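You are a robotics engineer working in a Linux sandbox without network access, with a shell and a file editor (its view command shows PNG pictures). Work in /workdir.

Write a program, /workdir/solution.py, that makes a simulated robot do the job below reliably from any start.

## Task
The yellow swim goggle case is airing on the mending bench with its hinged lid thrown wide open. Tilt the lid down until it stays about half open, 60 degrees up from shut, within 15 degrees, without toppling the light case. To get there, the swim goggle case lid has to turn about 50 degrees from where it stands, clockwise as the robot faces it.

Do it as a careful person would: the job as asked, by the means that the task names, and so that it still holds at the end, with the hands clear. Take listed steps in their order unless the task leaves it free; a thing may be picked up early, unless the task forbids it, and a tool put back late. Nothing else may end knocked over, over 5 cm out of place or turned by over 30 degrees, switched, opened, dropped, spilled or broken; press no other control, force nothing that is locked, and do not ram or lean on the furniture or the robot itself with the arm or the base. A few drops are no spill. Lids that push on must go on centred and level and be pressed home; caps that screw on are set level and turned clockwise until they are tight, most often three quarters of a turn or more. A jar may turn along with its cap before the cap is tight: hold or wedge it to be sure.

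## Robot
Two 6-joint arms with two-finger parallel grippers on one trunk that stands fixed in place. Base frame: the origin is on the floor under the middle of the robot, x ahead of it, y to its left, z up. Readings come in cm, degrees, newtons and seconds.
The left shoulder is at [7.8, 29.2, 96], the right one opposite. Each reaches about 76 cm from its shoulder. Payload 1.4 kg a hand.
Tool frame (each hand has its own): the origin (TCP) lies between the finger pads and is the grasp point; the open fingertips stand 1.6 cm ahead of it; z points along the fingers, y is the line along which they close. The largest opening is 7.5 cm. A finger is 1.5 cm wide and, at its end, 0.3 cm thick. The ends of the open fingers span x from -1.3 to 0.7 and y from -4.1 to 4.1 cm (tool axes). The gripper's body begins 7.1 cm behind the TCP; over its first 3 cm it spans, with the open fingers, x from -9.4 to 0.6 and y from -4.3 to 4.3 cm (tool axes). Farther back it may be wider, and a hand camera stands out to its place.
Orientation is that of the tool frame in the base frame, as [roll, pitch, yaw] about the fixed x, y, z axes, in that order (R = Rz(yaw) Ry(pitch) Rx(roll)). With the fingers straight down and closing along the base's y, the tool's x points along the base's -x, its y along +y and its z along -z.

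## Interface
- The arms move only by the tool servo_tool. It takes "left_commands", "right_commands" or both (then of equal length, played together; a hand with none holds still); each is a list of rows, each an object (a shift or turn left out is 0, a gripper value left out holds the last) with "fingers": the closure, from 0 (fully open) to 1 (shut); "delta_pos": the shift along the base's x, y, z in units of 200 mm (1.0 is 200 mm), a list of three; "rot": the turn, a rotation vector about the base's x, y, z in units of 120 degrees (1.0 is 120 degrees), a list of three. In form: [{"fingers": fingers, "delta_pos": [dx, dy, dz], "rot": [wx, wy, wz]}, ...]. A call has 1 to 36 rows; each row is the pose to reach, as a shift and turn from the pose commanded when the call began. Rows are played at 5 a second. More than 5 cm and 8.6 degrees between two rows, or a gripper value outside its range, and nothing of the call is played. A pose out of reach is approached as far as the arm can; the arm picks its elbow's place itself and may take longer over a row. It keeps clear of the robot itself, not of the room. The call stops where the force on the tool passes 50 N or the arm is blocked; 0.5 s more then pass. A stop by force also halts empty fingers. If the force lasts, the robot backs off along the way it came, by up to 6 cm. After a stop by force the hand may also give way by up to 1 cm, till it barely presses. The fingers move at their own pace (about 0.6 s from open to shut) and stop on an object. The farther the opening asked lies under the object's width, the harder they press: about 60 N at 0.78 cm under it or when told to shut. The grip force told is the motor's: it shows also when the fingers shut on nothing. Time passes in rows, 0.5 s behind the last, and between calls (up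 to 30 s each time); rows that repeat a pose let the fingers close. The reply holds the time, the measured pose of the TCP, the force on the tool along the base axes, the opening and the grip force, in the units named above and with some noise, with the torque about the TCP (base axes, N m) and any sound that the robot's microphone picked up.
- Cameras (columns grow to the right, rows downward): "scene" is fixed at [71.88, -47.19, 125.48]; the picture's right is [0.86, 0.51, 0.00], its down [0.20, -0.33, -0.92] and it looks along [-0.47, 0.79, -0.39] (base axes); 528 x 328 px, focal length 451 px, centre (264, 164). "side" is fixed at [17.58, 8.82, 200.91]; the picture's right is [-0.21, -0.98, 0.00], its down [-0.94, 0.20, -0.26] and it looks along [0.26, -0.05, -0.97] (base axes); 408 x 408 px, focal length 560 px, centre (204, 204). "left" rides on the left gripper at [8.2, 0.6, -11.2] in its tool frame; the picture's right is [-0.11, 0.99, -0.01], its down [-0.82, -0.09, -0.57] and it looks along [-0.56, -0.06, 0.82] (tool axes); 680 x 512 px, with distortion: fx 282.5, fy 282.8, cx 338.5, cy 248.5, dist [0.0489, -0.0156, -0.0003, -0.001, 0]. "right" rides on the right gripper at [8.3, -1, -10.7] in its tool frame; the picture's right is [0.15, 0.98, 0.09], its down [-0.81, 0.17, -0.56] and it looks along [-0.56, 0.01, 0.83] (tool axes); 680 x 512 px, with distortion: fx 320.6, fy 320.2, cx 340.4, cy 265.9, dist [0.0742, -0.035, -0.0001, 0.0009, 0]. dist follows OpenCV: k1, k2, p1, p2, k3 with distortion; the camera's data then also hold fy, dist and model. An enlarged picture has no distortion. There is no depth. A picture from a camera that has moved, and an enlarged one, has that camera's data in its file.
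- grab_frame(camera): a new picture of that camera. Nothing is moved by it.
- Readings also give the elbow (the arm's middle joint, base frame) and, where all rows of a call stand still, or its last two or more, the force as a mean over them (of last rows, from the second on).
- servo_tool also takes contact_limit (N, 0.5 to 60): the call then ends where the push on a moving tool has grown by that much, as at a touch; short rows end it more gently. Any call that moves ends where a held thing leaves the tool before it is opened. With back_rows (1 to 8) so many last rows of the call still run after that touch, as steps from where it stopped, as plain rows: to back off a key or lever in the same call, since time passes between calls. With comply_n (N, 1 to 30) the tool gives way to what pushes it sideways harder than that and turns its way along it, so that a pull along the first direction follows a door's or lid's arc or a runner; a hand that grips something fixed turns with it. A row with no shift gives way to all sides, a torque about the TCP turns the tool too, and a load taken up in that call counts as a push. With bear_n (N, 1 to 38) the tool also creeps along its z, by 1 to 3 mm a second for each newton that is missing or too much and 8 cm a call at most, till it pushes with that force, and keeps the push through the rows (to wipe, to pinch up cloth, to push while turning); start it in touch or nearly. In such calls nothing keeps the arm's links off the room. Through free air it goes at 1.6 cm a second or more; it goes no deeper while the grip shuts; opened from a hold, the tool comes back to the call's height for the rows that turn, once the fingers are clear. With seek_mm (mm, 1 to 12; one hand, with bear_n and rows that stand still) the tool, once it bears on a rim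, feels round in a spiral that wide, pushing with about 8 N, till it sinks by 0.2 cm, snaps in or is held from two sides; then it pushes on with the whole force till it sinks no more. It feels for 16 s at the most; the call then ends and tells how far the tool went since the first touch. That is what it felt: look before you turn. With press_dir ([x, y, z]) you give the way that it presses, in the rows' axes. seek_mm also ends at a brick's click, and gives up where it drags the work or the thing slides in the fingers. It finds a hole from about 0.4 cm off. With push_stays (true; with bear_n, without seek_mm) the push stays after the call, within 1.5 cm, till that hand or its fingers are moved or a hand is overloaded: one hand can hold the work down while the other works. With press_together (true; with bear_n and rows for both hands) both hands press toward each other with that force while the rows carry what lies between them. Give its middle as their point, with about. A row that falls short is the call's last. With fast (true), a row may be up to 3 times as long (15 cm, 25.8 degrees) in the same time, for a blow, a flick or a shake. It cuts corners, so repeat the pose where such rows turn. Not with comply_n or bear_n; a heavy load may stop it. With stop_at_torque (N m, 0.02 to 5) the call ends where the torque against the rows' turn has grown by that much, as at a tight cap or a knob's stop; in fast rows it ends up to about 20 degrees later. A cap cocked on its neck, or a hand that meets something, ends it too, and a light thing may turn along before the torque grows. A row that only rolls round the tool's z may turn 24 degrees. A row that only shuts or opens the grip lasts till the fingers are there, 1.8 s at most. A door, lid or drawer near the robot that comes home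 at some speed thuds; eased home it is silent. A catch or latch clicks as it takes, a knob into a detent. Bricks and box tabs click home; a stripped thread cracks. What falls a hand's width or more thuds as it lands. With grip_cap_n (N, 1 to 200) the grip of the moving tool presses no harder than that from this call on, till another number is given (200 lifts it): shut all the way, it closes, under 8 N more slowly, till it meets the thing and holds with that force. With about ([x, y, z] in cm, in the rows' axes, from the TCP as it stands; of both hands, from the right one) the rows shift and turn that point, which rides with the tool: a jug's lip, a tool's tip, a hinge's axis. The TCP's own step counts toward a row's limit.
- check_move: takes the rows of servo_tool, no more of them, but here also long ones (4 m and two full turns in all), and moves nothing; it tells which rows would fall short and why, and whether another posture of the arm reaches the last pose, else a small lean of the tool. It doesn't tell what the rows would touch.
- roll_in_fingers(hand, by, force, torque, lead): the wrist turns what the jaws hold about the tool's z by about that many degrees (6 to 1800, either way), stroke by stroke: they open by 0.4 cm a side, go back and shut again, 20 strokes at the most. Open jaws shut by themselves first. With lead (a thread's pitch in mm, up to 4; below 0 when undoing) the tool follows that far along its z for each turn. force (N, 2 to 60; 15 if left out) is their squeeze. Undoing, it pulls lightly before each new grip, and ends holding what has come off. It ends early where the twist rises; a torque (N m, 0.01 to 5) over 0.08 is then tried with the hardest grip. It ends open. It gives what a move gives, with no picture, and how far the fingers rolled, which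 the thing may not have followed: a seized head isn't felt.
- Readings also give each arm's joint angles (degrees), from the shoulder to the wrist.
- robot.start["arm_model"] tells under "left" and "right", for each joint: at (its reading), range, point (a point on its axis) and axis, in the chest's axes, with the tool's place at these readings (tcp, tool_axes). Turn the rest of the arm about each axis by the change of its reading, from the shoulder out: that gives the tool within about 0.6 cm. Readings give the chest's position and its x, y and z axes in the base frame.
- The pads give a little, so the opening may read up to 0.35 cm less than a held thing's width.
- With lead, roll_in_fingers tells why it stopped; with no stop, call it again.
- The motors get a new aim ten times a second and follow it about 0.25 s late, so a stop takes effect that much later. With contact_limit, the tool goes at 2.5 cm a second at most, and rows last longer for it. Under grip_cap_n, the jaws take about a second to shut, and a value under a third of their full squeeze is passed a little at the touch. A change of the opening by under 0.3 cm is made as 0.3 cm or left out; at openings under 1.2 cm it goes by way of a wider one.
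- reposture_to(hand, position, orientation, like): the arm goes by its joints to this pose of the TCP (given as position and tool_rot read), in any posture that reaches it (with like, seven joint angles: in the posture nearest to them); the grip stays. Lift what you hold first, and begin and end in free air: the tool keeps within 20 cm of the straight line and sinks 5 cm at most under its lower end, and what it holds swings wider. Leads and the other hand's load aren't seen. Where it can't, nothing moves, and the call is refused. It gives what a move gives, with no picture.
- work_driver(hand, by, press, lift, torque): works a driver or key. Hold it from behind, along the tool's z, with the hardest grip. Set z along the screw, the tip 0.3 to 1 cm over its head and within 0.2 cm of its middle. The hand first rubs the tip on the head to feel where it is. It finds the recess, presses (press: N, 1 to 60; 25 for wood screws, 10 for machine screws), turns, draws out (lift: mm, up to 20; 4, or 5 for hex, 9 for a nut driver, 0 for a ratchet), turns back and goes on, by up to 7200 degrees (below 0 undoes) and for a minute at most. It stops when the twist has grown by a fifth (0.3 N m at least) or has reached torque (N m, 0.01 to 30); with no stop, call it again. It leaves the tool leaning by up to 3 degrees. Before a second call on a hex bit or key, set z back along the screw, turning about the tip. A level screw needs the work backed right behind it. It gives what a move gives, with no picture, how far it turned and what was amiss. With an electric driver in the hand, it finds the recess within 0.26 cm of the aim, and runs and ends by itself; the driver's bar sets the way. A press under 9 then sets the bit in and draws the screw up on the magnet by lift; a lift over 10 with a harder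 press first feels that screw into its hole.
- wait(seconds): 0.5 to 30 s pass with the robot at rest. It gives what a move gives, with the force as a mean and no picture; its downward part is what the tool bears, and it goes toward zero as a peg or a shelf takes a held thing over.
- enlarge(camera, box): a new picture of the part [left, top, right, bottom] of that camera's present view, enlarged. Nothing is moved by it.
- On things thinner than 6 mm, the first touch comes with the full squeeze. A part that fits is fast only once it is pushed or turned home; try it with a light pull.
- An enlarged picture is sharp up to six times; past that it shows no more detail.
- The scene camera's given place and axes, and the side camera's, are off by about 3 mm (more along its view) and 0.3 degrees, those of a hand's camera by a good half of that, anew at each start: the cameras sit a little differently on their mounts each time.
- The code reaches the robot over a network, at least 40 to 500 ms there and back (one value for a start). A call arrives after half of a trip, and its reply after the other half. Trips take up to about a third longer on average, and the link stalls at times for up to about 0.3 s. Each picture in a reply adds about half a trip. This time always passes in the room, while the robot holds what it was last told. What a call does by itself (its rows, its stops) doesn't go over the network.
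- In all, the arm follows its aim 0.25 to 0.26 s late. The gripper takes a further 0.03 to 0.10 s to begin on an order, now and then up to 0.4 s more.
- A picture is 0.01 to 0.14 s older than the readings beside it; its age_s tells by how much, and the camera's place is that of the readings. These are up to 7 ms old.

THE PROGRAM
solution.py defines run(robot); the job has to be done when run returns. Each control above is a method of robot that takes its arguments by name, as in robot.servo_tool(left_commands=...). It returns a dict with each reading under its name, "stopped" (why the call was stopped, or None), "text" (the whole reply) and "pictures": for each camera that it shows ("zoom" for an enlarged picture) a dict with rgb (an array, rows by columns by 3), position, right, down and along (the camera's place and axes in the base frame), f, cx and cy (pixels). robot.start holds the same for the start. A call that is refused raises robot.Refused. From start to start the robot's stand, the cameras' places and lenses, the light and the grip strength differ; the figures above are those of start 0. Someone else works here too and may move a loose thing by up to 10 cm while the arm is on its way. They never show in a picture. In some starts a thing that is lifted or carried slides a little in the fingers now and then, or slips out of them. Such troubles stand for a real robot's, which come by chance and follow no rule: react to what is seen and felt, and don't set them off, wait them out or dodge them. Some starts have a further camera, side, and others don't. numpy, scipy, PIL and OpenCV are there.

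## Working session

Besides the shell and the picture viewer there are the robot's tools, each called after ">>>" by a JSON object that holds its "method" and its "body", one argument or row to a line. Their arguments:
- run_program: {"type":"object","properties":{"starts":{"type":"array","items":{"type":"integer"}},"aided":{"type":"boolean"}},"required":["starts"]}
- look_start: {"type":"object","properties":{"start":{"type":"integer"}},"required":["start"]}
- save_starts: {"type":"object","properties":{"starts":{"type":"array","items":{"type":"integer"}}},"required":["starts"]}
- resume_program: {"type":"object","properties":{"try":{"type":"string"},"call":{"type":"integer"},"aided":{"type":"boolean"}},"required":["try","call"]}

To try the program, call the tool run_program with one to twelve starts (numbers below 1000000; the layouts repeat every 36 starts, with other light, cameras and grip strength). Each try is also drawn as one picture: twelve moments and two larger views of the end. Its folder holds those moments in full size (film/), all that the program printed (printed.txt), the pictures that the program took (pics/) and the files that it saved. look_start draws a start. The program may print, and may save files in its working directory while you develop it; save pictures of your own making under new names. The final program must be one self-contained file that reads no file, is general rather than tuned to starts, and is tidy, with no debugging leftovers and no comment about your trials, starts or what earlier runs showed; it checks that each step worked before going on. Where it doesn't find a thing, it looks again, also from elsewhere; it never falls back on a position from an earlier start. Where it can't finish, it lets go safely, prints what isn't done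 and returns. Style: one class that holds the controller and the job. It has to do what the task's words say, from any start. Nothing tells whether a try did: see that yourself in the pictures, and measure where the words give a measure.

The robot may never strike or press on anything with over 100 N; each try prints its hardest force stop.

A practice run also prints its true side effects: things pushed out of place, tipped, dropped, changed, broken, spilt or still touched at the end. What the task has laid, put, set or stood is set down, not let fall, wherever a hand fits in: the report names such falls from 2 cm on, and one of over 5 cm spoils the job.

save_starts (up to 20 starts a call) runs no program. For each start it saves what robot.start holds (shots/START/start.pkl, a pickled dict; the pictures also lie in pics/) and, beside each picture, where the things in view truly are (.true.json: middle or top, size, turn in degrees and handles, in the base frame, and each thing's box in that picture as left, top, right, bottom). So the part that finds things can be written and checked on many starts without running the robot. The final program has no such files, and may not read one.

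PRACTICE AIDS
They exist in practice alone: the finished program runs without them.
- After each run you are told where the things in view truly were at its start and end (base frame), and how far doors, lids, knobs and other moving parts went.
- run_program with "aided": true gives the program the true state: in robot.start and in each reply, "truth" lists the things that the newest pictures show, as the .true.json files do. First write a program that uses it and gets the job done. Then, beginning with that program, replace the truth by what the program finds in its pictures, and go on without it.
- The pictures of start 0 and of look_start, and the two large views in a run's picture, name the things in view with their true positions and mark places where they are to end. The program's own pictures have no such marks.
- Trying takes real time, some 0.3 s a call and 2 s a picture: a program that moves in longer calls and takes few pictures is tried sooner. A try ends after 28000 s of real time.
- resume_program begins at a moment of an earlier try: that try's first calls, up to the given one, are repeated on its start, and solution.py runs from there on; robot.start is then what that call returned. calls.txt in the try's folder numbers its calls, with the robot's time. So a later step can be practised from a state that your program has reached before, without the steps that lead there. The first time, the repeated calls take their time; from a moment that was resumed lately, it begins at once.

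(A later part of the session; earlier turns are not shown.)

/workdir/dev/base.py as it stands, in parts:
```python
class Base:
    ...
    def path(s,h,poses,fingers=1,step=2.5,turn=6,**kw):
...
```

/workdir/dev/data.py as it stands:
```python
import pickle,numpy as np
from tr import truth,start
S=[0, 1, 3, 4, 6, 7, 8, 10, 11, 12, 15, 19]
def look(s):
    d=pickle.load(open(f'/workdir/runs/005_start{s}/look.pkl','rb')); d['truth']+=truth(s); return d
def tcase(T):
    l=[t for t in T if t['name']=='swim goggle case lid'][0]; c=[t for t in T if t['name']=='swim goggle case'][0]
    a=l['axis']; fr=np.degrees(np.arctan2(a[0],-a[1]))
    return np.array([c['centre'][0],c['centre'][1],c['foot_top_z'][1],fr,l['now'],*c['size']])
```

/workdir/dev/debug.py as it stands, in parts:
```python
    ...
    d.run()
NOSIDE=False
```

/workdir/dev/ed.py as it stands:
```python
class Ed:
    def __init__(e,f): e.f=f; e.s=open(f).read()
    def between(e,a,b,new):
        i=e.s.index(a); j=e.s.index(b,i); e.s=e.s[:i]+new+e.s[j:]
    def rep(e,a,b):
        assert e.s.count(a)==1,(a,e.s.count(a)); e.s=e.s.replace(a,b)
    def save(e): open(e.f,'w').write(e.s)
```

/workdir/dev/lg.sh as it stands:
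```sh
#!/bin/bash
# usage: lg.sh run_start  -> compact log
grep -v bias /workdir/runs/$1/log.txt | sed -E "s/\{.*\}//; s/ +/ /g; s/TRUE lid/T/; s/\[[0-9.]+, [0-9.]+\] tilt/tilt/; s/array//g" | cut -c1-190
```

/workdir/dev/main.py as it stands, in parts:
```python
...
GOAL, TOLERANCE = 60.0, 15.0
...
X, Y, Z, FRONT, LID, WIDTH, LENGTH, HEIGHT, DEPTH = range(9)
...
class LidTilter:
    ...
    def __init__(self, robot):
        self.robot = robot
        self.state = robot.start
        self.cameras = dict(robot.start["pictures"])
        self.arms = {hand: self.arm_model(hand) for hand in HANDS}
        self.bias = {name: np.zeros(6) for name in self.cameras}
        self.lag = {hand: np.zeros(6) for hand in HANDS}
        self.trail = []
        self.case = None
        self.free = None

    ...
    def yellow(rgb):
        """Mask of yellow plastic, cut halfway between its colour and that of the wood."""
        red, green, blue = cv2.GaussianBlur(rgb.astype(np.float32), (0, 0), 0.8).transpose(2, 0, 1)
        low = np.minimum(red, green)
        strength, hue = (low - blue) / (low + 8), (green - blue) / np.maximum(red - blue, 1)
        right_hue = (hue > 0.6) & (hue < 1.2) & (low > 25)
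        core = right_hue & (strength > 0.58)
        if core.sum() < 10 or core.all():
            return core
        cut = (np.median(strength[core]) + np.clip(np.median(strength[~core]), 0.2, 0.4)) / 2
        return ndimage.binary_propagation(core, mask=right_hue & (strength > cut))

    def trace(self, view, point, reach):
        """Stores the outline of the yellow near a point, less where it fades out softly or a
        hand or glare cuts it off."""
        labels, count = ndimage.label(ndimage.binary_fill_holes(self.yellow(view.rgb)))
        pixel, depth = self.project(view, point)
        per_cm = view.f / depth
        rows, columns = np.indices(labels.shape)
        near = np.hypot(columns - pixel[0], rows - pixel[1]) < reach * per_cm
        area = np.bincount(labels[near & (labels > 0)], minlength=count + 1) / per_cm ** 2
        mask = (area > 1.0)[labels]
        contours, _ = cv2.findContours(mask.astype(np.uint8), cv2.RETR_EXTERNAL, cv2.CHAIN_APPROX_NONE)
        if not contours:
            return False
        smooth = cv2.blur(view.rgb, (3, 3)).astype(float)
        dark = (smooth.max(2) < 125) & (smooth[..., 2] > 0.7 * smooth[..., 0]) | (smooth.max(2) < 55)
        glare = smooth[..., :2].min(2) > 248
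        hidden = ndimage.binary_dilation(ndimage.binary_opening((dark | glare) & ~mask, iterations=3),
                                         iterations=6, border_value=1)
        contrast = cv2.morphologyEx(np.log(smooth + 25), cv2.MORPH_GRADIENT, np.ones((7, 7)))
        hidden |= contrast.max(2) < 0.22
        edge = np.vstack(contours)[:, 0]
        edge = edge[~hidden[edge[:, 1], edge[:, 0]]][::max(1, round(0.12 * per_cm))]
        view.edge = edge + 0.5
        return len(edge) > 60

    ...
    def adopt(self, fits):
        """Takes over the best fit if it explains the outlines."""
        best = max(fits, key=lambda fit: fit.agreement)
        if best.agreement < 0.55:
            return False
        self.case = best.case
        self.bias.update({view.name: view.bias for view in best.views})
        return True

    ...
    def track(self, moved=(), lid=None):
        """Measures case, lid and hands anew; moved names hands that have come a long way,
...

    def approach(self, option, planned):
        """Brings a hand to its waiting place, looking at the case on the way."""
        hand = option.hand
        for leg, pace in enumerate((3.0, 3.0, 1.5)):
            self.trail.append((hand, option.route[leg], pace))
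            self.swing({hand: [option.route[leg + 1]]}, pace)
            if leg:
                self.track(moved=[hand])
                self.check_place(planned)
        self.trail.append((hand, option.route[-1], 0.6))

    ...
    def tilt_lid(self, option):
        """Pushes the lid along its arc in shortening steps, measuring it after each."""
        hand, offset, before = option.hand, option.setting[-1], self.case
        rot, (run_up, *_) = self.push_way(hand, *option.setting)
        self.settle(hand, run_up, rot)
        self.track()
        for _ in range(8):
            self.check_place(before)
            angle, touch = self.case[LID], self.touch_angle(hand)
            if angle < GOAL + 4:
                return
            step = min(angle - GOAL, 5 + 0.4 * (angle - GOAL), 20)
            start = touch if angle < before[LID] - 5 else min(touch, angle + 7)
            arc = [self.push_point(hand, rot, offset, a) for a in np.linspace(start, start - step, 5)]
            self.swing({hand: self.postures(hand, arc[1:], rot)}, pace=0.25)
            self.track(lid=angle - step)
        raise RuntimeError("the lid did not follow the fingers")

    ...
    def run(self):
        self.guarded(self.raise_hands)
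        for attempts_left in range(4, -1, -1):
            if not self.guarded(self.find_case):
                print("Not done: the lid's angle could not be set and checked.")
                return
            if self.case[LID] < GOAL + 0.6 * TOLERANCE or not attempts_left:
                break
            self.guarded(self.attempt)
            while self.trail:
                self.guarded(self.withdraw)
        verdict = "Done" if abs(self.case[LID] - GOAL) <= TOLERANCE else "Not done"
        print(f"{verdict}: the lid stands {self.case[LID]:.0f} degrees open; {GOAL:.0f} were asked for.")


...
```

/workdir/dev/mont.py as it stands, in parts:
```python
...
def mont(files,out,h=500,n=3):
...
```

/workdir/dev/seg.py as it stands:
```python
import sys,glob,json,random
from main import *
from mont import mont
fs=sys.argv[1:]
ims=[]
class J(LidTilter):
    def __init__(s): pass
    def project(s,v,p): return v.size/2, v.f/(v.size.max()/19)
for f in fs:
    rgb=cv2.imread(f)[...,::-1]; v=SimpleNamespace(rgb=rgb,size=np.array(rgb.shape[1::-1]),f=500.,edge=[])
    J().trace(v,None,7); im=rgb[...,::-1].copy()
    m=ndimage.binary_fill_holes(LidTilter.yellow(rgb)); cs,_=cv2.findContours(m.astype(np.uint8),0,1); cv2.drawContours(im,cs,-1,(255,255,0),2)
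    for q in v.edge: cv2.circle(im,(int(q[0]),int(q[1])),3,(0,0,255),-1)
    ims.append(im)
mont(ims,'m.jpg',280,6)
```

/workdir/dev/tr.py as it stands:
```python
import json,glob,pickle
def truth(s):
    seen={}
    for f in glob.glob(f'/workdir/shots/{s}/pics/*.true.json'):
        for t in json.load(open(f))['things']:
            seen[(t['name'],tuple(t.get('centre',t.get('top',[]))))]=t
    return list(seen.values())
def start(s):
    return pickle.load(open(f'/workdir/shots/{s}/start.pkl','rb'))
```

```bash
cd /workdir && ls runs/010_start14 runs/010_start14/pics | head -120; bash dev/lg.sh 010_start14 | grep -E "FIT|TROUBLE|PLAN" | head -30
```

```text
runs/010_start14:
calls.txt
film
film.png
fit01.jpg
fit02.jpg
fit03.jpg
fit04.jpg
fit05.jpg
fit06.jpg
fit07.jpg
fit08.jpg
fit09.jpg
fit10.jpg
fit11.jpg
fit12.jpg
fit13.jpg
fit14.jpg
fit15.jpg
fit16.jpg
fit17.jpg
fit18.jpg
fit19.jpg
fit20.jpg
log.txt
pics
printed.txt
solution.py
survey01.pkl
survey09.pkl

runs/010_start14/pics:
000_left.json
000_left.png
000_right.json
000_right.png
000_scene.json
000_scene.png
000_side.json
000_side.png
004_scene.json
004_scene.png
005_right.json
005_right.png
006_left.json
006_left.png
007_side.json
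007_side.png
008_zoom.json
008_zoom.png
009_zoom.json
009_zoom.png
010_zoom.json
010_zoom.png
011_zoom.json
011_zoom.png
012_scene.json
012_scene.png
013_zoom.json
013_zoom.png
014_zoom.json
014_zoom.png
015_side.json
015_side.png
019_zoom.json
019_zoom.png
020_zoom.json
020_zoom.png
021_zoom.json
021_zoom.png
022_zoom.json
022_zoom.png
025_zoom.json
025_zoom.png
026_zoom.json
026_zoom.png
027_zoom.json
027_zoom.png
028_zoom.json
028_zoom.png
030_zoom.json
030_zoom.png
031_zoom.json
031_zoom.png
032_zoom.json
032_zoom.png
033_zoom.json
033_zoom.png
036_zoom.json
036_zoom.png
037_zoom.json
037_zoom.png
038_zoom.json
038_zoom.png
039_zoom.json
039_zoom.png
043_zoom.json
043_zoom.png
044_zoom.json
044_zoom.png
045_zoom.json
045_zoom.png
046_zoom.json
046_zoom.png
048_zoom.json
048_zoom.png
049_zoom.json
049_zoom.png
050_zoom.json
050_zoom.png
051_zoom.json
051_zoom.png
054_zoom.json
054_zoom.png
055_zoom.json
055_zoom.png
056_zoom.json
056_zoom.png
057_zoom.json
057_zoom.png
FIT 1 True 0.75 [ 69.4 0.88 91.85 -45.46 110.38 5.75 1.8 0.74 0.51] T 110.0 front -45 
PLAN [('right', (60, 20, -75), 0.46, ([ 22., 46., 83., -19., 97., 77.])), ('left', (0, 30, 0, 0.4), 0.11, ([ 18., 37., 82., 4., 66., -15.]))] 2.6
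FIT 2 True 0.73 [ 69.41 0.91 91.85 -45.58 110.42 5.75 1.8 0.74 0.51] T 110.0 front -45 [69.7, 0.9] tilt 0
FIT 3 True 0.69 [ 69.39 0.98 91.85 -45.67 110.41 5.74 1.79 0.74 0.51] T 110.0 front -45 [69.7, 0.9] tilt 0
FIT 4 True 0.67 [ 69.38 1.02 91.85 -45.66 110.37 5.73 1.79 0.75 0.51] T 110.0 front -45 [69.7, 0.9] tilt 0
FIT 5 True 0.64 [ 69.47 0.91 91.8 -45.5 110.56 5.73 1.79 0.75 0.51] T 110.0 front -45 [69.7, 0.9] tilt 0
FIT 6 True 0.63 [ 69.45 0.91 91.81 -45.49 110.27 5.73 1.78 0.75 0.51] T 110.0 front -45 [69.6, 0.9] tilt 0
FIT 7 True 0.61 [ 69.5 0.84 91.79 -45.58 110.29 5.73 1.78 0.75 0.51] T 110.0 front -45 [69.6, 0.9] tilt 0
FIT 8 False 0.45 [ 69.72 0.71 91.77 -45.71 110.83 5.72 1.78 0.75 0.51] T 110.0 front -45 [69.6, 0.9] tilt 0
TROUBLE RuntimeError('the case is no longer where it was')
FIT 9 True 0.73 [ 69.47 0.84 91.68 -45.56 110.42 5.76 1.79 0.74 0.51] T 110.0 front -45 
PLAN [('right', (60, 20, -75), 0.47, ([ 21., 47., 83., -20., 97., 77.])), ('left', (0, 30, 0, 0.4), 0.11, ([ 18., 37., 82., 4., 66., -15.]))] 2.7
FIT 10 True 0.72 [ 69.47 0.88 91.69 -45.61 110.44 5.76 1.79 0.74 0.51] T 110.0 front -45 [69.6, 0.9] tilt 0
FIT 11 True 0.68 [ 69.45 0.93 91.69 -45.66 110.41 5.75 1.79 0.74 0.51] T 110.0 front -45 [69.6, 0.9] tilt 0
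FIT 12 True 0.67 [ 69.44 0.97 91.69 -45.76 110.43 5.74 1.79 0.75 0.51] T 110.0 front -45 [69.6, 0.9] tilt 0
FIT 13 True 0.63 [ 69.5 0.97 91.63 -45.6 110.54 5.74 1.79 0.75 0.51] T 110.0 front -45 [69.6, 0.9] tilt 0
FIT 14 True 0.62 [ 69.46 0.97 91.63 -45.63 110.19 5.74 1.78 0.75 0.51] T 110.0 front -45 [69.6, 0.9] tilt 0
FIT 15 True 0.59 [ 69.54 0.9 91.61 -45.8 110.48 5.74 1.78 0.75 0.51] T 110.0 front -45 [69.6, 0.9] tilt 0
FIT 16 True 0.55 [ 69.49 0.88 91.72 -45.51 110.43 5.73 1.78 0.75 0.5 ] T 110.0 front -45 [69.6, 0.9] tilt 0
FIT 17 True 0.55 [ 69.28 0.96 91.84 -45.56 83.44 5.74 1.78 0.75 0.5 ] T 83.1 front -45 [69.6, 0.9] tilt 0
FIT 18 True 0.61 [ 69.14 1.01 91.89 -45.81 73.23 5.75 1.78 0.76 0.51] T 71.5 front -45 [69.6, 0.9] tilt 0
FIT 19 True 0.6 [ 69.14 1.03 91.92 -45.59 60.59 5.74 1.78 0.76 0.51] T 59.9 front -45 [69.6, 0.9] tilt 0
FIT 20 True 0.84 [ 69.19 0.9 92.42 -45.56 61.45 5.8 1.76 0.75 0.52] T 61.6 front -45 
```

```bash
cd /workdir/dev && python3 seg.py ../runs/010_start14/pics/0{48,49,50,51,54,55,56,57}_zoom.png $(ls ../runs/010_start14/pics/*_zoom.png | tail -24 | head -16); cat mont.py
```

```text
import sys,cv2,numpy as np
def mont(files,out,h=500,n=3):
    ims=[]
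    for f in files:
        im=cv2.imread(f) if isinstance(f,str) else f
        s=h/max(im.shape[0],im.shape[1]/1.33); im=cv2.resize(im,None,fx=s,fy=s,interpolation=cv2.INTER_AREA if s<1 else cv2.INTER_CUBIC)
        if isinstance(f,str): cv2.putText(im,'/'.join(f.split('/')[-3:]),(5,18),0,0.5,(255,0,255),1)
        ims.append(im)
    W=max(i.shape[1] for i in ims);H=max(i.shape[0] for i in ims)
    ims=[cv2.copyMakeBorder(i,0,H-i.shape[0],0,W-i.shape[1],0) for i in ims]
    while len(ims)%n: ims.append(ims[0]*0)
    cv2.imwrite(out,np.vstack([np.hstack(ims[i:i+n]) for i in range(0,len(ims),n)]))
if __name__=='__main__':
    mont(sys.argv[4:],sys.argv[1],int(sys.argv[2]),int(sys.argv[3]))
```

View /workdir/dev/m.jpg

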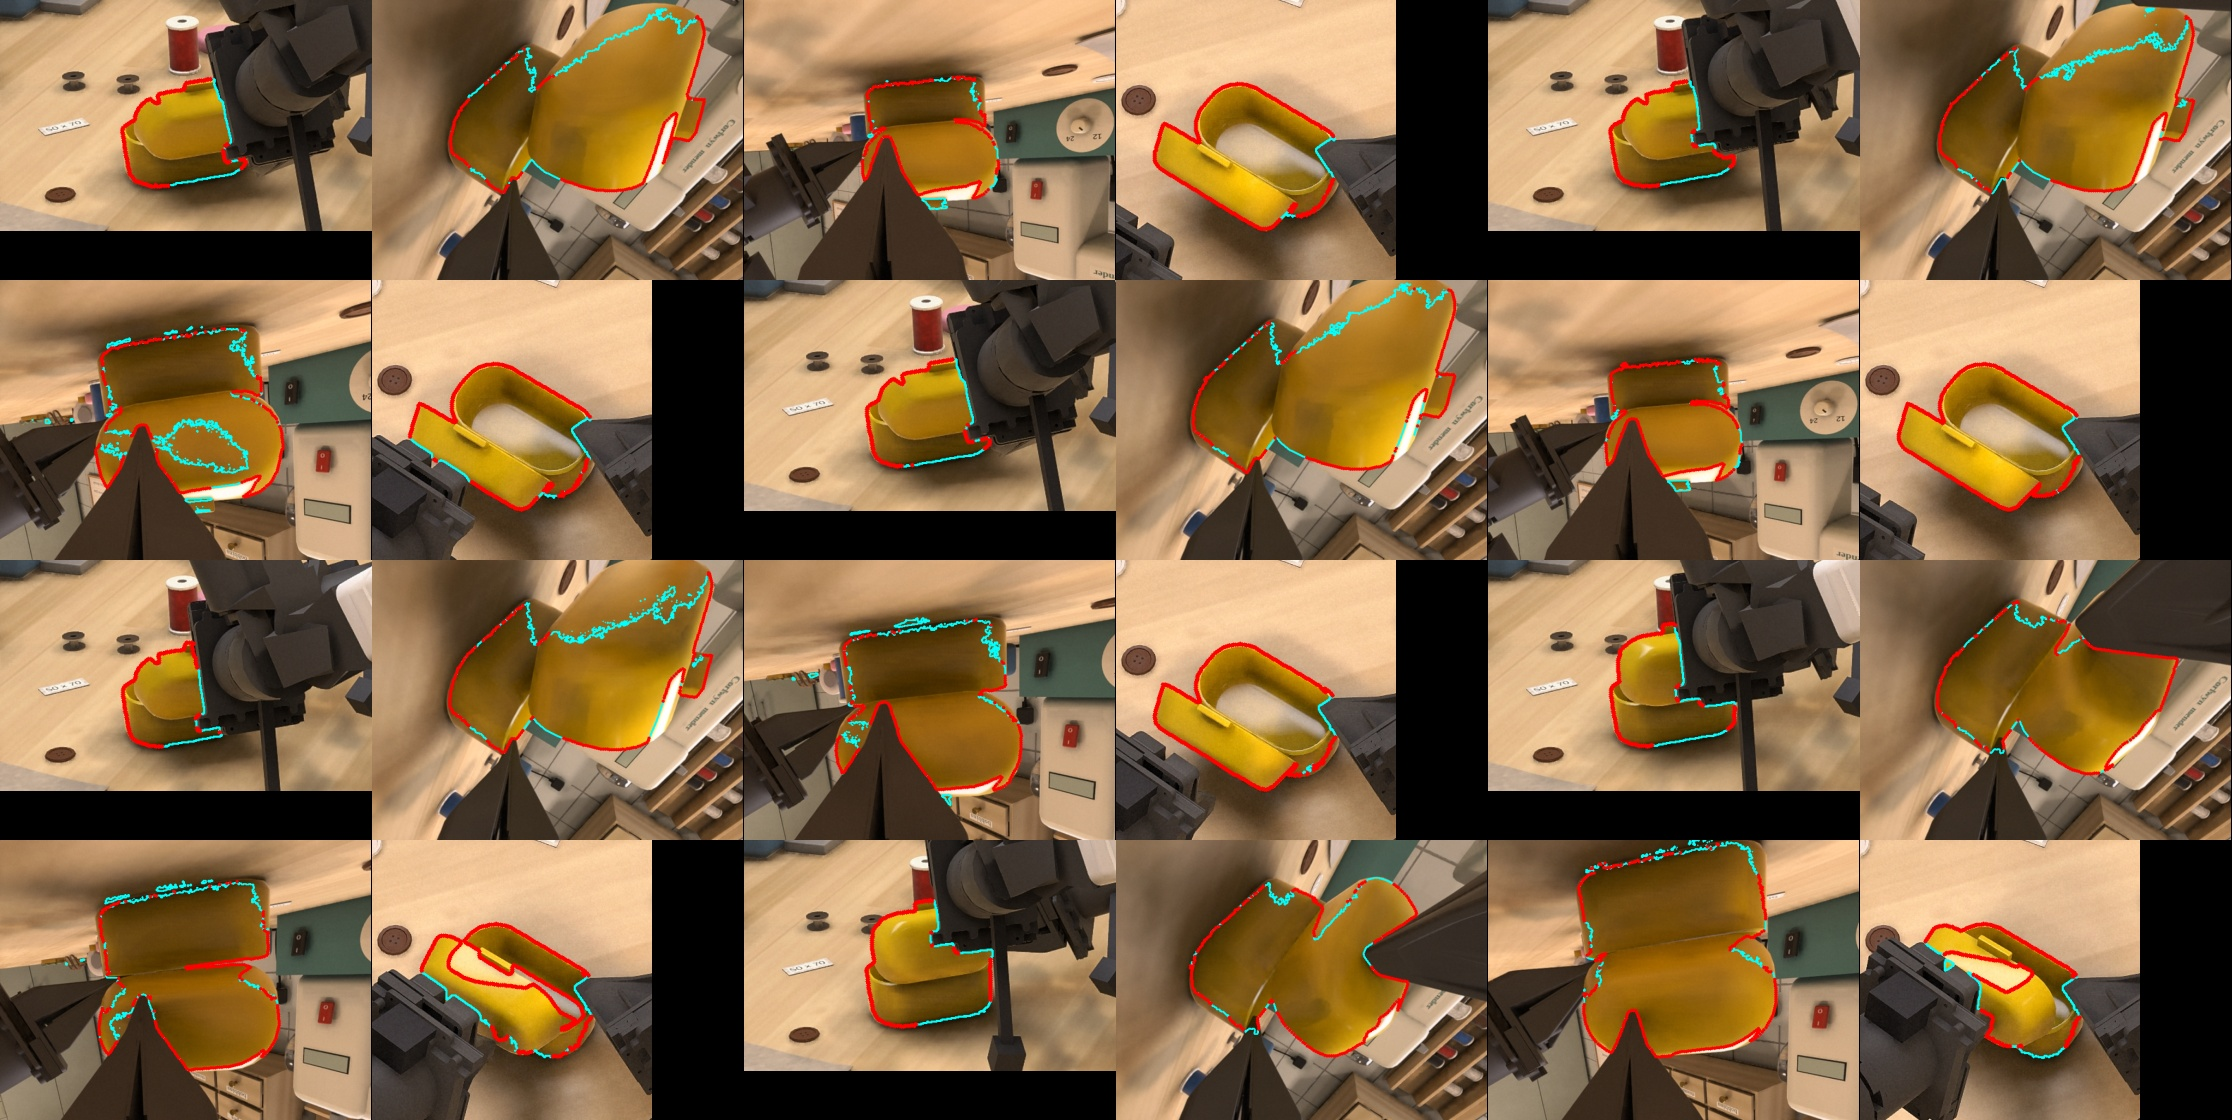

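```bash
cd /workdir/dev && cat > col.py <<'E'
import cv2,numpy as np
im=cv2.imread('m.jpg')[...,::-1].astype(float)
def p(n,x,y):
    r,g,b=im[y-2:y+3,x-2:x+3].mean((0,1)); low=min(r,g)
    print(n,int(r),int(g),int(b),'str %.2f hue %.2f b/r %.2f'%((low-b)/(low+8),(g-b)/max(r-b,1),b/r))
p('finger',125,530);p('finger',870,230);p('finger2',60,430);p('finger3',2170,620);p('finger4',1440,950);p('f5',510,250)
p('lid orange',610,40);p('lid orange',600,610);p('lid',200,450);p('lid',640,100);p('body dark',200,370);p('body',500,120);p('body edge',535,75)
p('wood',850,30);p('wood sh',420,60);p('wood sh',780,80);p('wood sh',170,320);p('wood sh',200,870);p('wood sh',1180,900);p('wood sh',210,195);p('wood sh',1300,240);p('glare',660,155);p('glare',500,965);p('glare',950,197)
E
python3 col.py
```

```text
finger 63 45 31 str 0.26 hue 0.44 b/r 0.49
finger 63 46 31 str 0.27 hue 0.46 b/r 0.50
finger2 59 44 33 str 0.22 hue 0.44 b/r 0.56
finger3 54 43 37 str 0.12 hue 0.37 b/r 0.69
finger4 53 44 36 str 0.15 hue 0.46 b/r 0.69
f5 51 40 29 str 0.23 hue 0.50 b/r 0.57
lid orange 124 177 124 str 0.01 hue 53.24 b/r 0.99
lid orange 159 111 43 str 0.57 hue 0.59 b/r 0.27
lid 153 99 25 str 0.69 hue 0.58 b/r 0.16
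lid 156 107 17 str 0.78 hue 0.65 b/r 0.11
body dark 94 63 19 str 0.62 hue 0.58 b/r 0.20
body 102 71 20 str 0.65 hue 0.63 b/r 0.20
body edge 53 155 133 str -1.31 hue 22.72 b/r 2.51
wood 226 178 134 str 0.23 hue 0.47 b/r 0.60
wood sh 105 79 54 str 0.28 hue 0.49 b/r 0.52
wood sh 189 150 112 str 0.24 hue 0.50 b/r 0.59
wood sh 86 61 27 str 0.50 hue 0.58 b/r 0.31
wood sh 99 72 42 str 0.38 hue 0.53 b/r 0.42
wood sh 102 80 57 str 0.26 hue 0.51 b/r 0.56
wood sh 73 52 28 str 0.40 hue 0.54 b/r 0.39
wood sh 122 97 72 str 0.24 hue 0.51 b/r 0.59
glare 251 245 237 str 0.03 hue 0.55 b/r 0.94
glare 198 115 19 str 0.77 hue 0.54 b/r 0.10
glare 254 247 232 str 0.06 hue 0.69 b/r 0.92
```

```bash
cd /workdir/dev && cat > e.py <<'E'
from ed import Ed
e=Ed('main.py')
e.between('        right_hue = (hue > 0.6)','    def trace(','''        core = (hue > 0.6) & (hue < 1.2) & (low > 25) & (strength > 0.58)
        if core.sum() < 10 or core.all():
            return core
        cut = (np.median(strength[core]) + np.clip(np.median(strength[~core]), 0.2, 0.4)) / 2
        warmest = min(np.median(hue[core]) - 0.14, 0.6)
        return ndimage.binary_propagation(core, mask=(hue > warmest) & (hue < 1.2) & (low > 25) & (strength > cut))

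''')
e.rep('''less where it fades out softly or a
        hand or glare cuts it off."""''','''less where it fades out softly or a
        hand cuts it off."""''')
e.between('        dark = (smooth.max(2) < 125)','        contrast = ','''        dark = (smooth.max(2) < 125) & (smooth[..., 2] > 0.7 * smooth[..., 0]) | (smooth.max(2) < 72)
        hidden = ndimage.binary_dilation(ndimage.binary_opening(dark & ~mask, iterations=3),
                                         iterations=6, border_value=1)
''')
e.rep('''        self.trail = []
''','''        self.trail = []
        self.shoved = np.zeros(3)
''')
e.rep('''            if angle < GOAL + 4:
                return
            step = min(angle - GOAL, 5 + 0.4 * (angle - GOAL), 20)
''','''            if angle < GOAL + 6:
                return
            if self.shoved_far():
                raise RuntimeError("the case slides along with the lid")
            step = min(angle - GOAL - 2, 4 + 0.4 * (angle - GOAL), 20)
''')
e.rep('''            self.track(lid=angle - step)
''','''            last = self.case
            self.track(lid=angle - step)
            self.shoved += (self.case - last)[[X, Y, FRONT]]
''')
e.rep('''    def approach(self, option, planned):''','''    def shoved_far(self):
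        """Whether pushing has taken the case as far from its place as may be risked."""
        return np.linalg.norm(self.shoved[:2]) > 3.2 or abs(self.shoved[2]) > 20

    def approach(self, option, planned):''')
e.rep('''GOAL + 0.6 * TOLERANCE or not attempts_left:''','''GOAL + 0.6 * TOLERANCE or self.shoved_far() or not attempts_left:''')
e.rep('best.agreement < 0.55','best.agreement < 0.5')
e.save()
E
python3 e.py && python3 seg.py ../runs/010_start14/pics/0{48,49,50,51,54,55,56,57}_zoom.png $(ls ../runs/010_start14/pics/*_zoom.png | tail -20 | head -10) $(ls ../runs/010_start{1,2,4,7,9,13,16}/pics/*_zoom.png | shuf -n 18 --random-source=main.py); (python3 -W ignore off.py > /tmp/o1.txt 2>&1; cp m.jpg /tmp/dummy.jpg) & sleep 0; cp m.jpg m1.jpg; wait; cat /tmp/o1.txt
```

```text
0 [-0.05  0.29 -0.03  0.26  0.2 ] [4.94 1.79 0.77 0.52] -0.32 [(array([-1.,  2., -0.]), 4), (array([  7., -28.,  23.]), 2)] 1.2
     -51 [('right', (60, 20, -90), 1.03), ('left', (15, 30, 0, 0.4), 0.17)] 3.2
1 [-0.11 -0.38 -0.05 -0.21  1.46] [5.72 1.79 0.75 0.51] -0.25 [(array([-1., -2.,  0.]), 4), (array([ -6., -10.,  -2.]), 3), (array([-19., -15.,  16.]), 2)] 1.1
     49 [('left', (60, 26, -45), 5.75), ('right', (-45, 30, 0, 0.2), 2.91)] 2.5
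3 [ 0.54 -0.14 -0.45 -0.14  1.35] [6.02 1.77 0.75 0.51] -0.68 [(array([-2.,  1., -0.]), 4), (array([-4.,  3., 11.]), 3), (array([-15., -10.,  10.]), 2)] 1.1
     -37 [('right', (60, 20, -75), 0.81), ('left', (0, 30, 0, 0.4), 0.12)] 2.9
4 [-0.19  0.59  0.66 -0.34  0.46] [5.67 1.79 0.76 0.52] 0.46 [(array([-1., -1.,  0.]), 4), (array([-18., -14.,  21.]), 2)] 1.2
     34 [('left', (30, 20, -60), 7.37), ('right', (15, 20, 50, 0.2), 0.49)] 3.8
6 [-0.2  -0.05  0.98 -0.2   1.49] [5.6  1.77 0.74 0.51] 0.81 [(array([-2., -2.,  0.]), 4), (array([-14., -27.,  10.]), 3), (array([-15., -16.,  17.]), 2)] 1.1
     38 [('left', (60, 26, -60), 2.8), ('right', (0, 30, 0, 0.4), 0.11)] 3.2
7 [-0.06  0.03  0.47  0.34  1.68] [5.6  1.76 0.75 0.5 ] 0.27 [(array([-1., -1.,  1.]), 4), (array([-12., -20.,  24.]), 2), (array([-20., -21.,  18.]), 2)] 1.1
     49 [('left', (100, 26, -75), 0.25), ('right', (-45, 20, 50, 0.4), 0.75)] 2.4
8 [ 0.25  0.48 -0.25  0.12  1.49] [5.52 1.77 0.75 0.51] -0.5 [(array([-2.,  1., -1.]), 4), (array([-9., -4., 21.]), 2)] 1.1
     -22 [('right', (40, 20, -75), 2.08), ('left', (15, 30, 0, 0.2), 0.42)] 2.9
10 [-0.12  0.27  0.68 -0.03  1.19] [5.75 1.8  0.77 0.51] 0.46 [(array([-1., -1., -0.]), 4), (array([-3.,  4.,  8.]), 4), (array([ 16., -54.,  15.]), 2)] 1.1
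     31 [('left', (40, 45, -60), 3.66), ('right', (15, 30, 0, 0.2), 0.42)] 2.9
11 [-0.52  0.1   0.85 -0.68  0.53] [5.82 1.78 0.74 0.52] 0.71 [(array([-2., -1.,  1.]), 4), (array([ 1.,  7., -1.]), 3), (array([-14., -28.,  10.]), 2)] 1.1
     20 [('left', (50, 14, -75), 2.41), ('right', (15, 20, -50, 0.4), 0.24)] 2.3
12 [-0.28  0.02  0.07 -0.29 -0.25] [4.85 1.77 0.75 0.51] -0.08 [(array([-1.,  1., -1.]), 4), (array([-5.,  8.,  9.]), 4), (array([-12.,   1.,  22.]), 2)] 1.1
     -39 [('right', (60, 20, -75), 1.66), ('left', (0, 30, 0, 0.4), 0.11)] 3.6
15 [-0.03 -0.   -0.9   0.4   0.41] [4.98 1.79 0.75 0.52] -1.04 [(array([-1.,  1., -1.]), 4), (array([-15., -23.,  13.]), 2)] 1.1
     -42 [('right', (70, 20, -75), 0.74), ('left', (0, 30, 0, 0.4), 0.11)] 3.4
19 [ 0.28 -0.06 -0.32  0.05  0.68] [5.19 1.79 0.75 0.5 ] -0.53 [(array([-1., -0., -1.]), 4), (array([11.,  9., -6.]), 3), (array([ 5., 16., -1.]), 3)] 1.1
     0 [('right', (70, 20, -75), 0.36), ('left', (0, 30, 0, 0.4), 0.11)] 3.7
```

View /workdir/dev/m1.jpg

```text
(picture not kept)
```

```bash
cd /workdir/dev && python3 -W ignore off.py x | sed -E 's/\[\(array.*//' ; cd .. && cat dev/main.py dev/debug.py | sed 's/^NOSIDE=False/NOSIDE=True/' > solution.py
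```

```text
0 [-0.16  0.34 -0.15  0.1  -0.31] [4.94 1.8  0.77 0.52] -0.44 
     -51 [('right', (60, 20, -90), 0.99), ('left', (15, 30, 0, 0.4), 0.17)] 3.0
1 [-0.15 -0.29 -0.09 -0.06  1.64] [5.71 1.79 0.75 0.51] -0.29 
     49 [('right', (-60, 30, 0, 0.4), 1.37)] 2.0
3 [ 0.73 -0.21 -0.73 -0.14  0.6 ] [5.97 1.79 0.76 0.51] -0.95 
     -37 [('right', (60, 20, -75), 0.9), ('left', (0, 30, 0, 0.4), 0.12)] 2.6
4 [-0.18  0.49  0.6  -0.44  0.11] [5.69 1.78 0.76 0.52] 0.37 
     34 [('right', (0, 30, 0, 0.4), 0.11)] 2.6
6 [-0.19 -0.31  0.95 -0.43  0.92] [5.49 1.79 0.77 0.52] 0.74 
     38 [('right', (-45, 30, 0, 0.4), 2.03)] 2.3
7 [0.02 0.22 0.72 0.56 2.13] [5.56 1.77 0.76 0.51] 0.51 
     49 [('left', (110, 20, -75), 0.6), ('right', (-60, 10, 50, 0.4), 2.7)] 2.3
8 [ 0.16  0.66 -0.47  0.06  0.95] [5.51 1.76 0.76 0.51] -0.74 
     -22 [('left', (0, 30, 0, 0.4), 0.11)] 2.5
10 [-0.25  0.39  0.71  0.09  1.54] [5.76 1.79 0.77 0.51] 0.47 
     31 [('left', (80, 32, -30), 1.14), ('right', (0, 30, 0, 0.4), 0.11)] 2.8
11 [-0.38  0.18  1.02 -0.55  1.26] [5.83 1.78 0.75 0.52] 0.85 
     20 [('left', (70, 20, -60), 0.21), ('right', (0, 20, -50, 0.4), 0.17)] 1.9
12 [-0.03 -0.18  0.02 -0.46  0.19] [4.89 1.76 0.75 0.51] -0.15 
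     -39 [('right', (50, 20, -90), 2.66), ('left', (15, 30, 0, 0.4), 0.24)] 3.3
15 [-0.33 -0.5  -0.75  0.47  0.18] [4.92 1.78 0.76 0.52] -0.89 
     -42 [('right', (70, 20, -75), 1.07), ('left', (0, 30, 0, 0.4), 0.11)] 3.3
19 [ 0.51  0.05 -0.18  0.33  1.17] [5.23 1.76 0.75 0.51] -0.43 
     0 [('right', (50, 14, -75), 4.02), ('left', (0, 30, 0, 0.4), 0.11)] 3.7
```

View /workdir/dev/m.jpg

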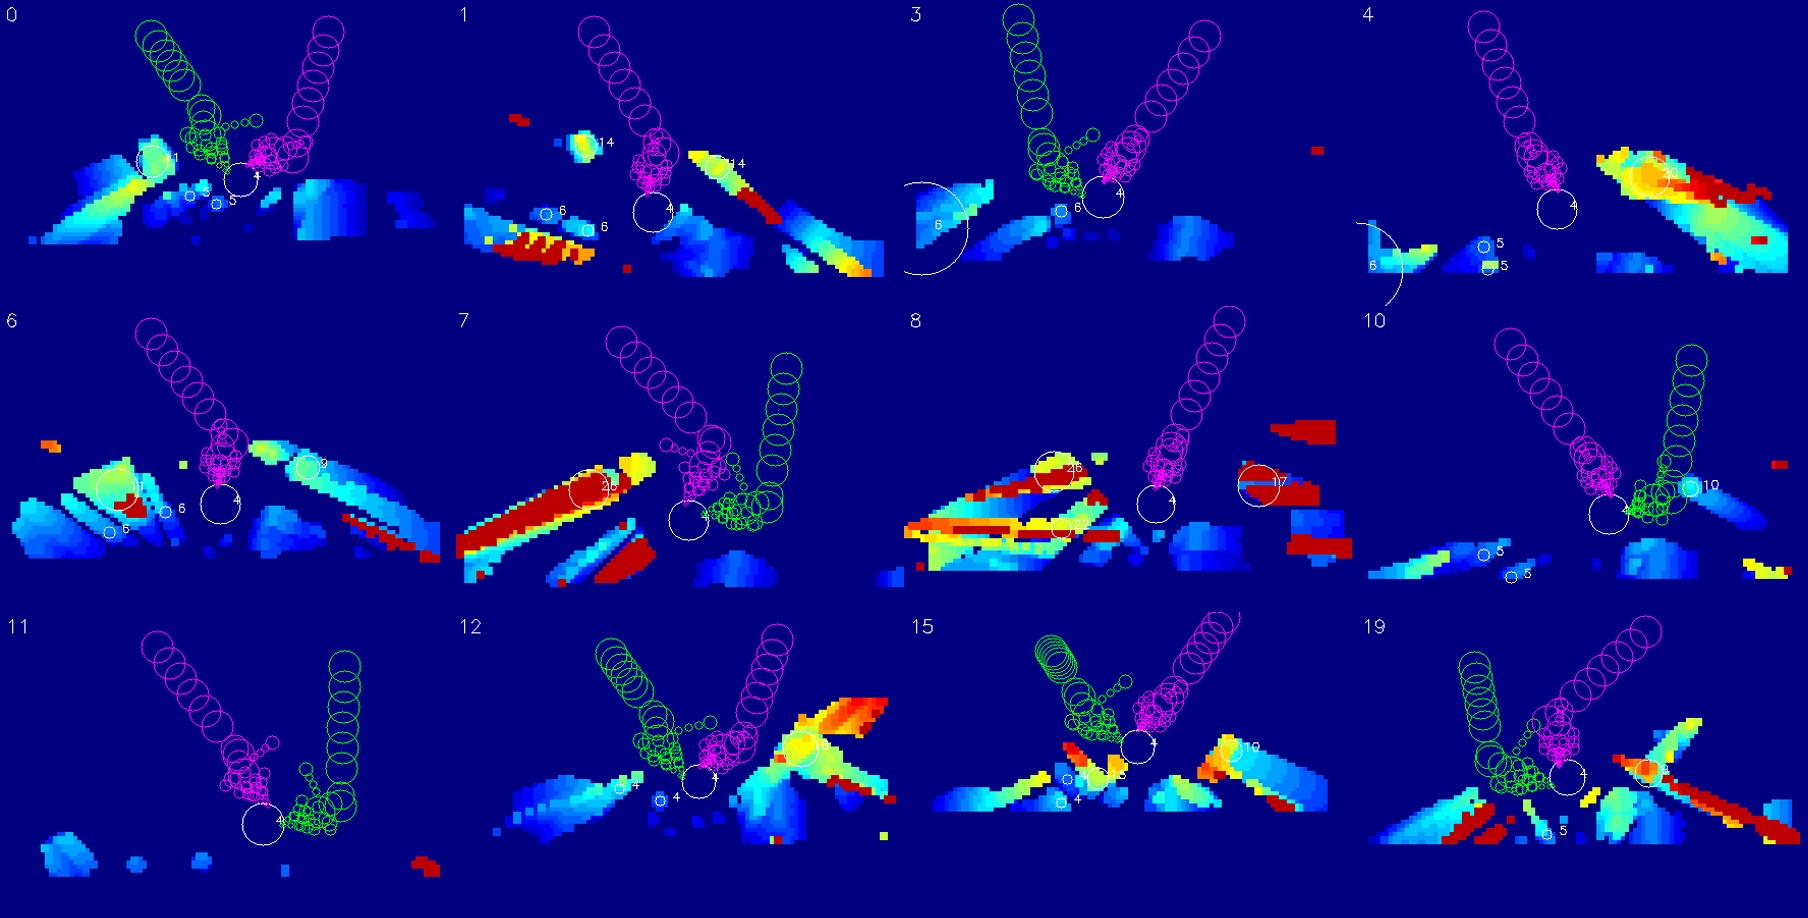

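>>> {"method": "save_starts", "body": {
  "starts": [36,109,1010,50007,999940,3605,7206,18007,36008,72009,108010,180011,360012,540013,720014,900015,376,737,1818,2539]
}}

```text
shots/36: start.pkl, pics/000_scene.true.json, pics/000_right.true.json, pics/000_left.true.json, pics/000_side.true.json
shots/109: start.pkl, pics/000_scene.true.json, pics/000_right.true.json, pics/000_left.true.json, pics/000_side.true.json
shots/1010: start.pkl, pics/000_scene.true.json, pics/000_right.true.json, pics/000_left.true.json, pics/000_side.true.json
shots/50007: start.pkl, pics/000_scene.true.json, pics/000_right.true.json, pics/000_left.true.json, pics/000_side.true.json
shots/999940: start.pkl, pics/000_scene.true.json, pics/000_right.true.json, pics/000_left.true.json, pics/000_side.true.json
shots/3605: start.pkl, pics/000_scene.true.json, pics/000_right.true.json, pics/000_left.true.json, pics/000_side.true.json
shots/7206: start.pkl, pics/000_scene.true.json, pics/000_right.true.json, pics/000_left.true.json, pics/000_side.true.json
shots/18007: start.pkl, pics/000_scene.true.json, pics/000_right.true.json, pics/000_left.true.json, pics/000_side.true.json
shots/36008: start.pkl, pics/000_scene.true.json, pics/000_right.true.json, pics/000_left.true.json, pics/000_side.true.json
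shots/72009: start.pkl, pics/000_scene.true.json, pics/000_right.true.json, pics/000_left.true.json, pics/000_side.true.json
shots/108010: start.pkl, pics/000_scene.true.json, pics/000_right.true.json, pics/000_left.true.json, pics/000_side.true.json
shots/180011: start.pkl, pics/000_scene.true.json, pics/000_right.true.json, pics/000_left.true.json, pics/000_side.true.json
shots/360012: start.pkl, pics/000_scene.true.json, pics/000_right.true.json, pics/000_left.true.json, pics/000_side.true.json
shots/540013: start.pkl, pics/000_scene.true.json, pics/000_right.true.json, pics/000_left.true.json, pics/000_side.true.json
shots/720014: start.pkl, pics/000_scene.true.json, pics/000_right.true.json, pics/000_left.true.json, pics/000_side.true.json
shots/900015: start.pkl, pics/000_scene.true.json, pics/000_right.true.json, pics/000_left.true.json, pics/000_side.true.json
shots/376: start.pkl, pics/000_scene.true.json, pics/000_right.true.json, pics/000_left.true.json, pics/000_side.true.json
shots/737: start.pkl, pics/000_scene.true.json, pics/000_right.true.json, pics/000_left.true.json, pics/000_side.true.json
shots/1818: start.pkl, pics/000_scene.true.json, pics/000_right.true.json, pics/000_left.true.json, pics/000_side.true.json
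shots/2539: start.pkl, pics/000_scene.true.json, pics/000_right.true.json, pics/000_left.true.json, pics/000_side.true.json
```

```bash
cd /workdir && tail -5 solution.py && grep -n "shoved" dev/main.py && cat dev/data.py && python3 - <<'E'
import sys; sys.path.insert(0,'dev')
import os; os.chdir('dev')
from data import *
from mont import mont
ims=[]
for s in (1,4,6,8):
    d=look(s)
    ims+=[d['full']['scene']['rgb'][...,::-1].copy(),d['wide']['left']['rgb'][...,::-1].copy(),d['wide']['right']['rgb'][...,::-1].copy(),d['full']['left']['rgb'][...,::-1].copy()]
mont(ims,'m.jpg',330,4)
E
```

```text
def run(robot):
    d=Dbg(robot)
    if NOSIDE: d.cameras.pop('side',None)
    d.run()
NOSIDE=True
72:        self.shoved = np.zeros(3)
724:    def shoved_far(self):
726:        return np.linalg.norm(self.shoved[:2]) > 3.2 or abs(self.shoved[2]) > 20
773:            if self.shoved_far():
781:            self.shoved += (self.case - last)[[X, Y, FRONT]]
809:            if self.case[LID] < GOAL + 0.6 * TOLERANCE or self.shoved_far() or not attempts_left:
import pickle,numpy as np
from tr import truth,start
S=[0, 1, 3, 4, 6, 7, 8, 10, 11, 12, 15, 19]
def look(s):
    d=pickle.load(open(f'/workdir/runs/005_start{s}/look.pkl','rb')); d['truth']+=truth(s); return d
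def tcase(T):
    l=[t for t in T if t['name']=='swim goggle case lid'][0]; c=[t for t in T if t['name']=='swim goggle case'][0]
    a=l['axis']; fr=np.degrees(np.arctan2(a[0],-a[1]))
    return np.array([c['centre'][0],c['centre'][1],c['foot_top_z'][1],fr,l['now'],*c['size']])
```

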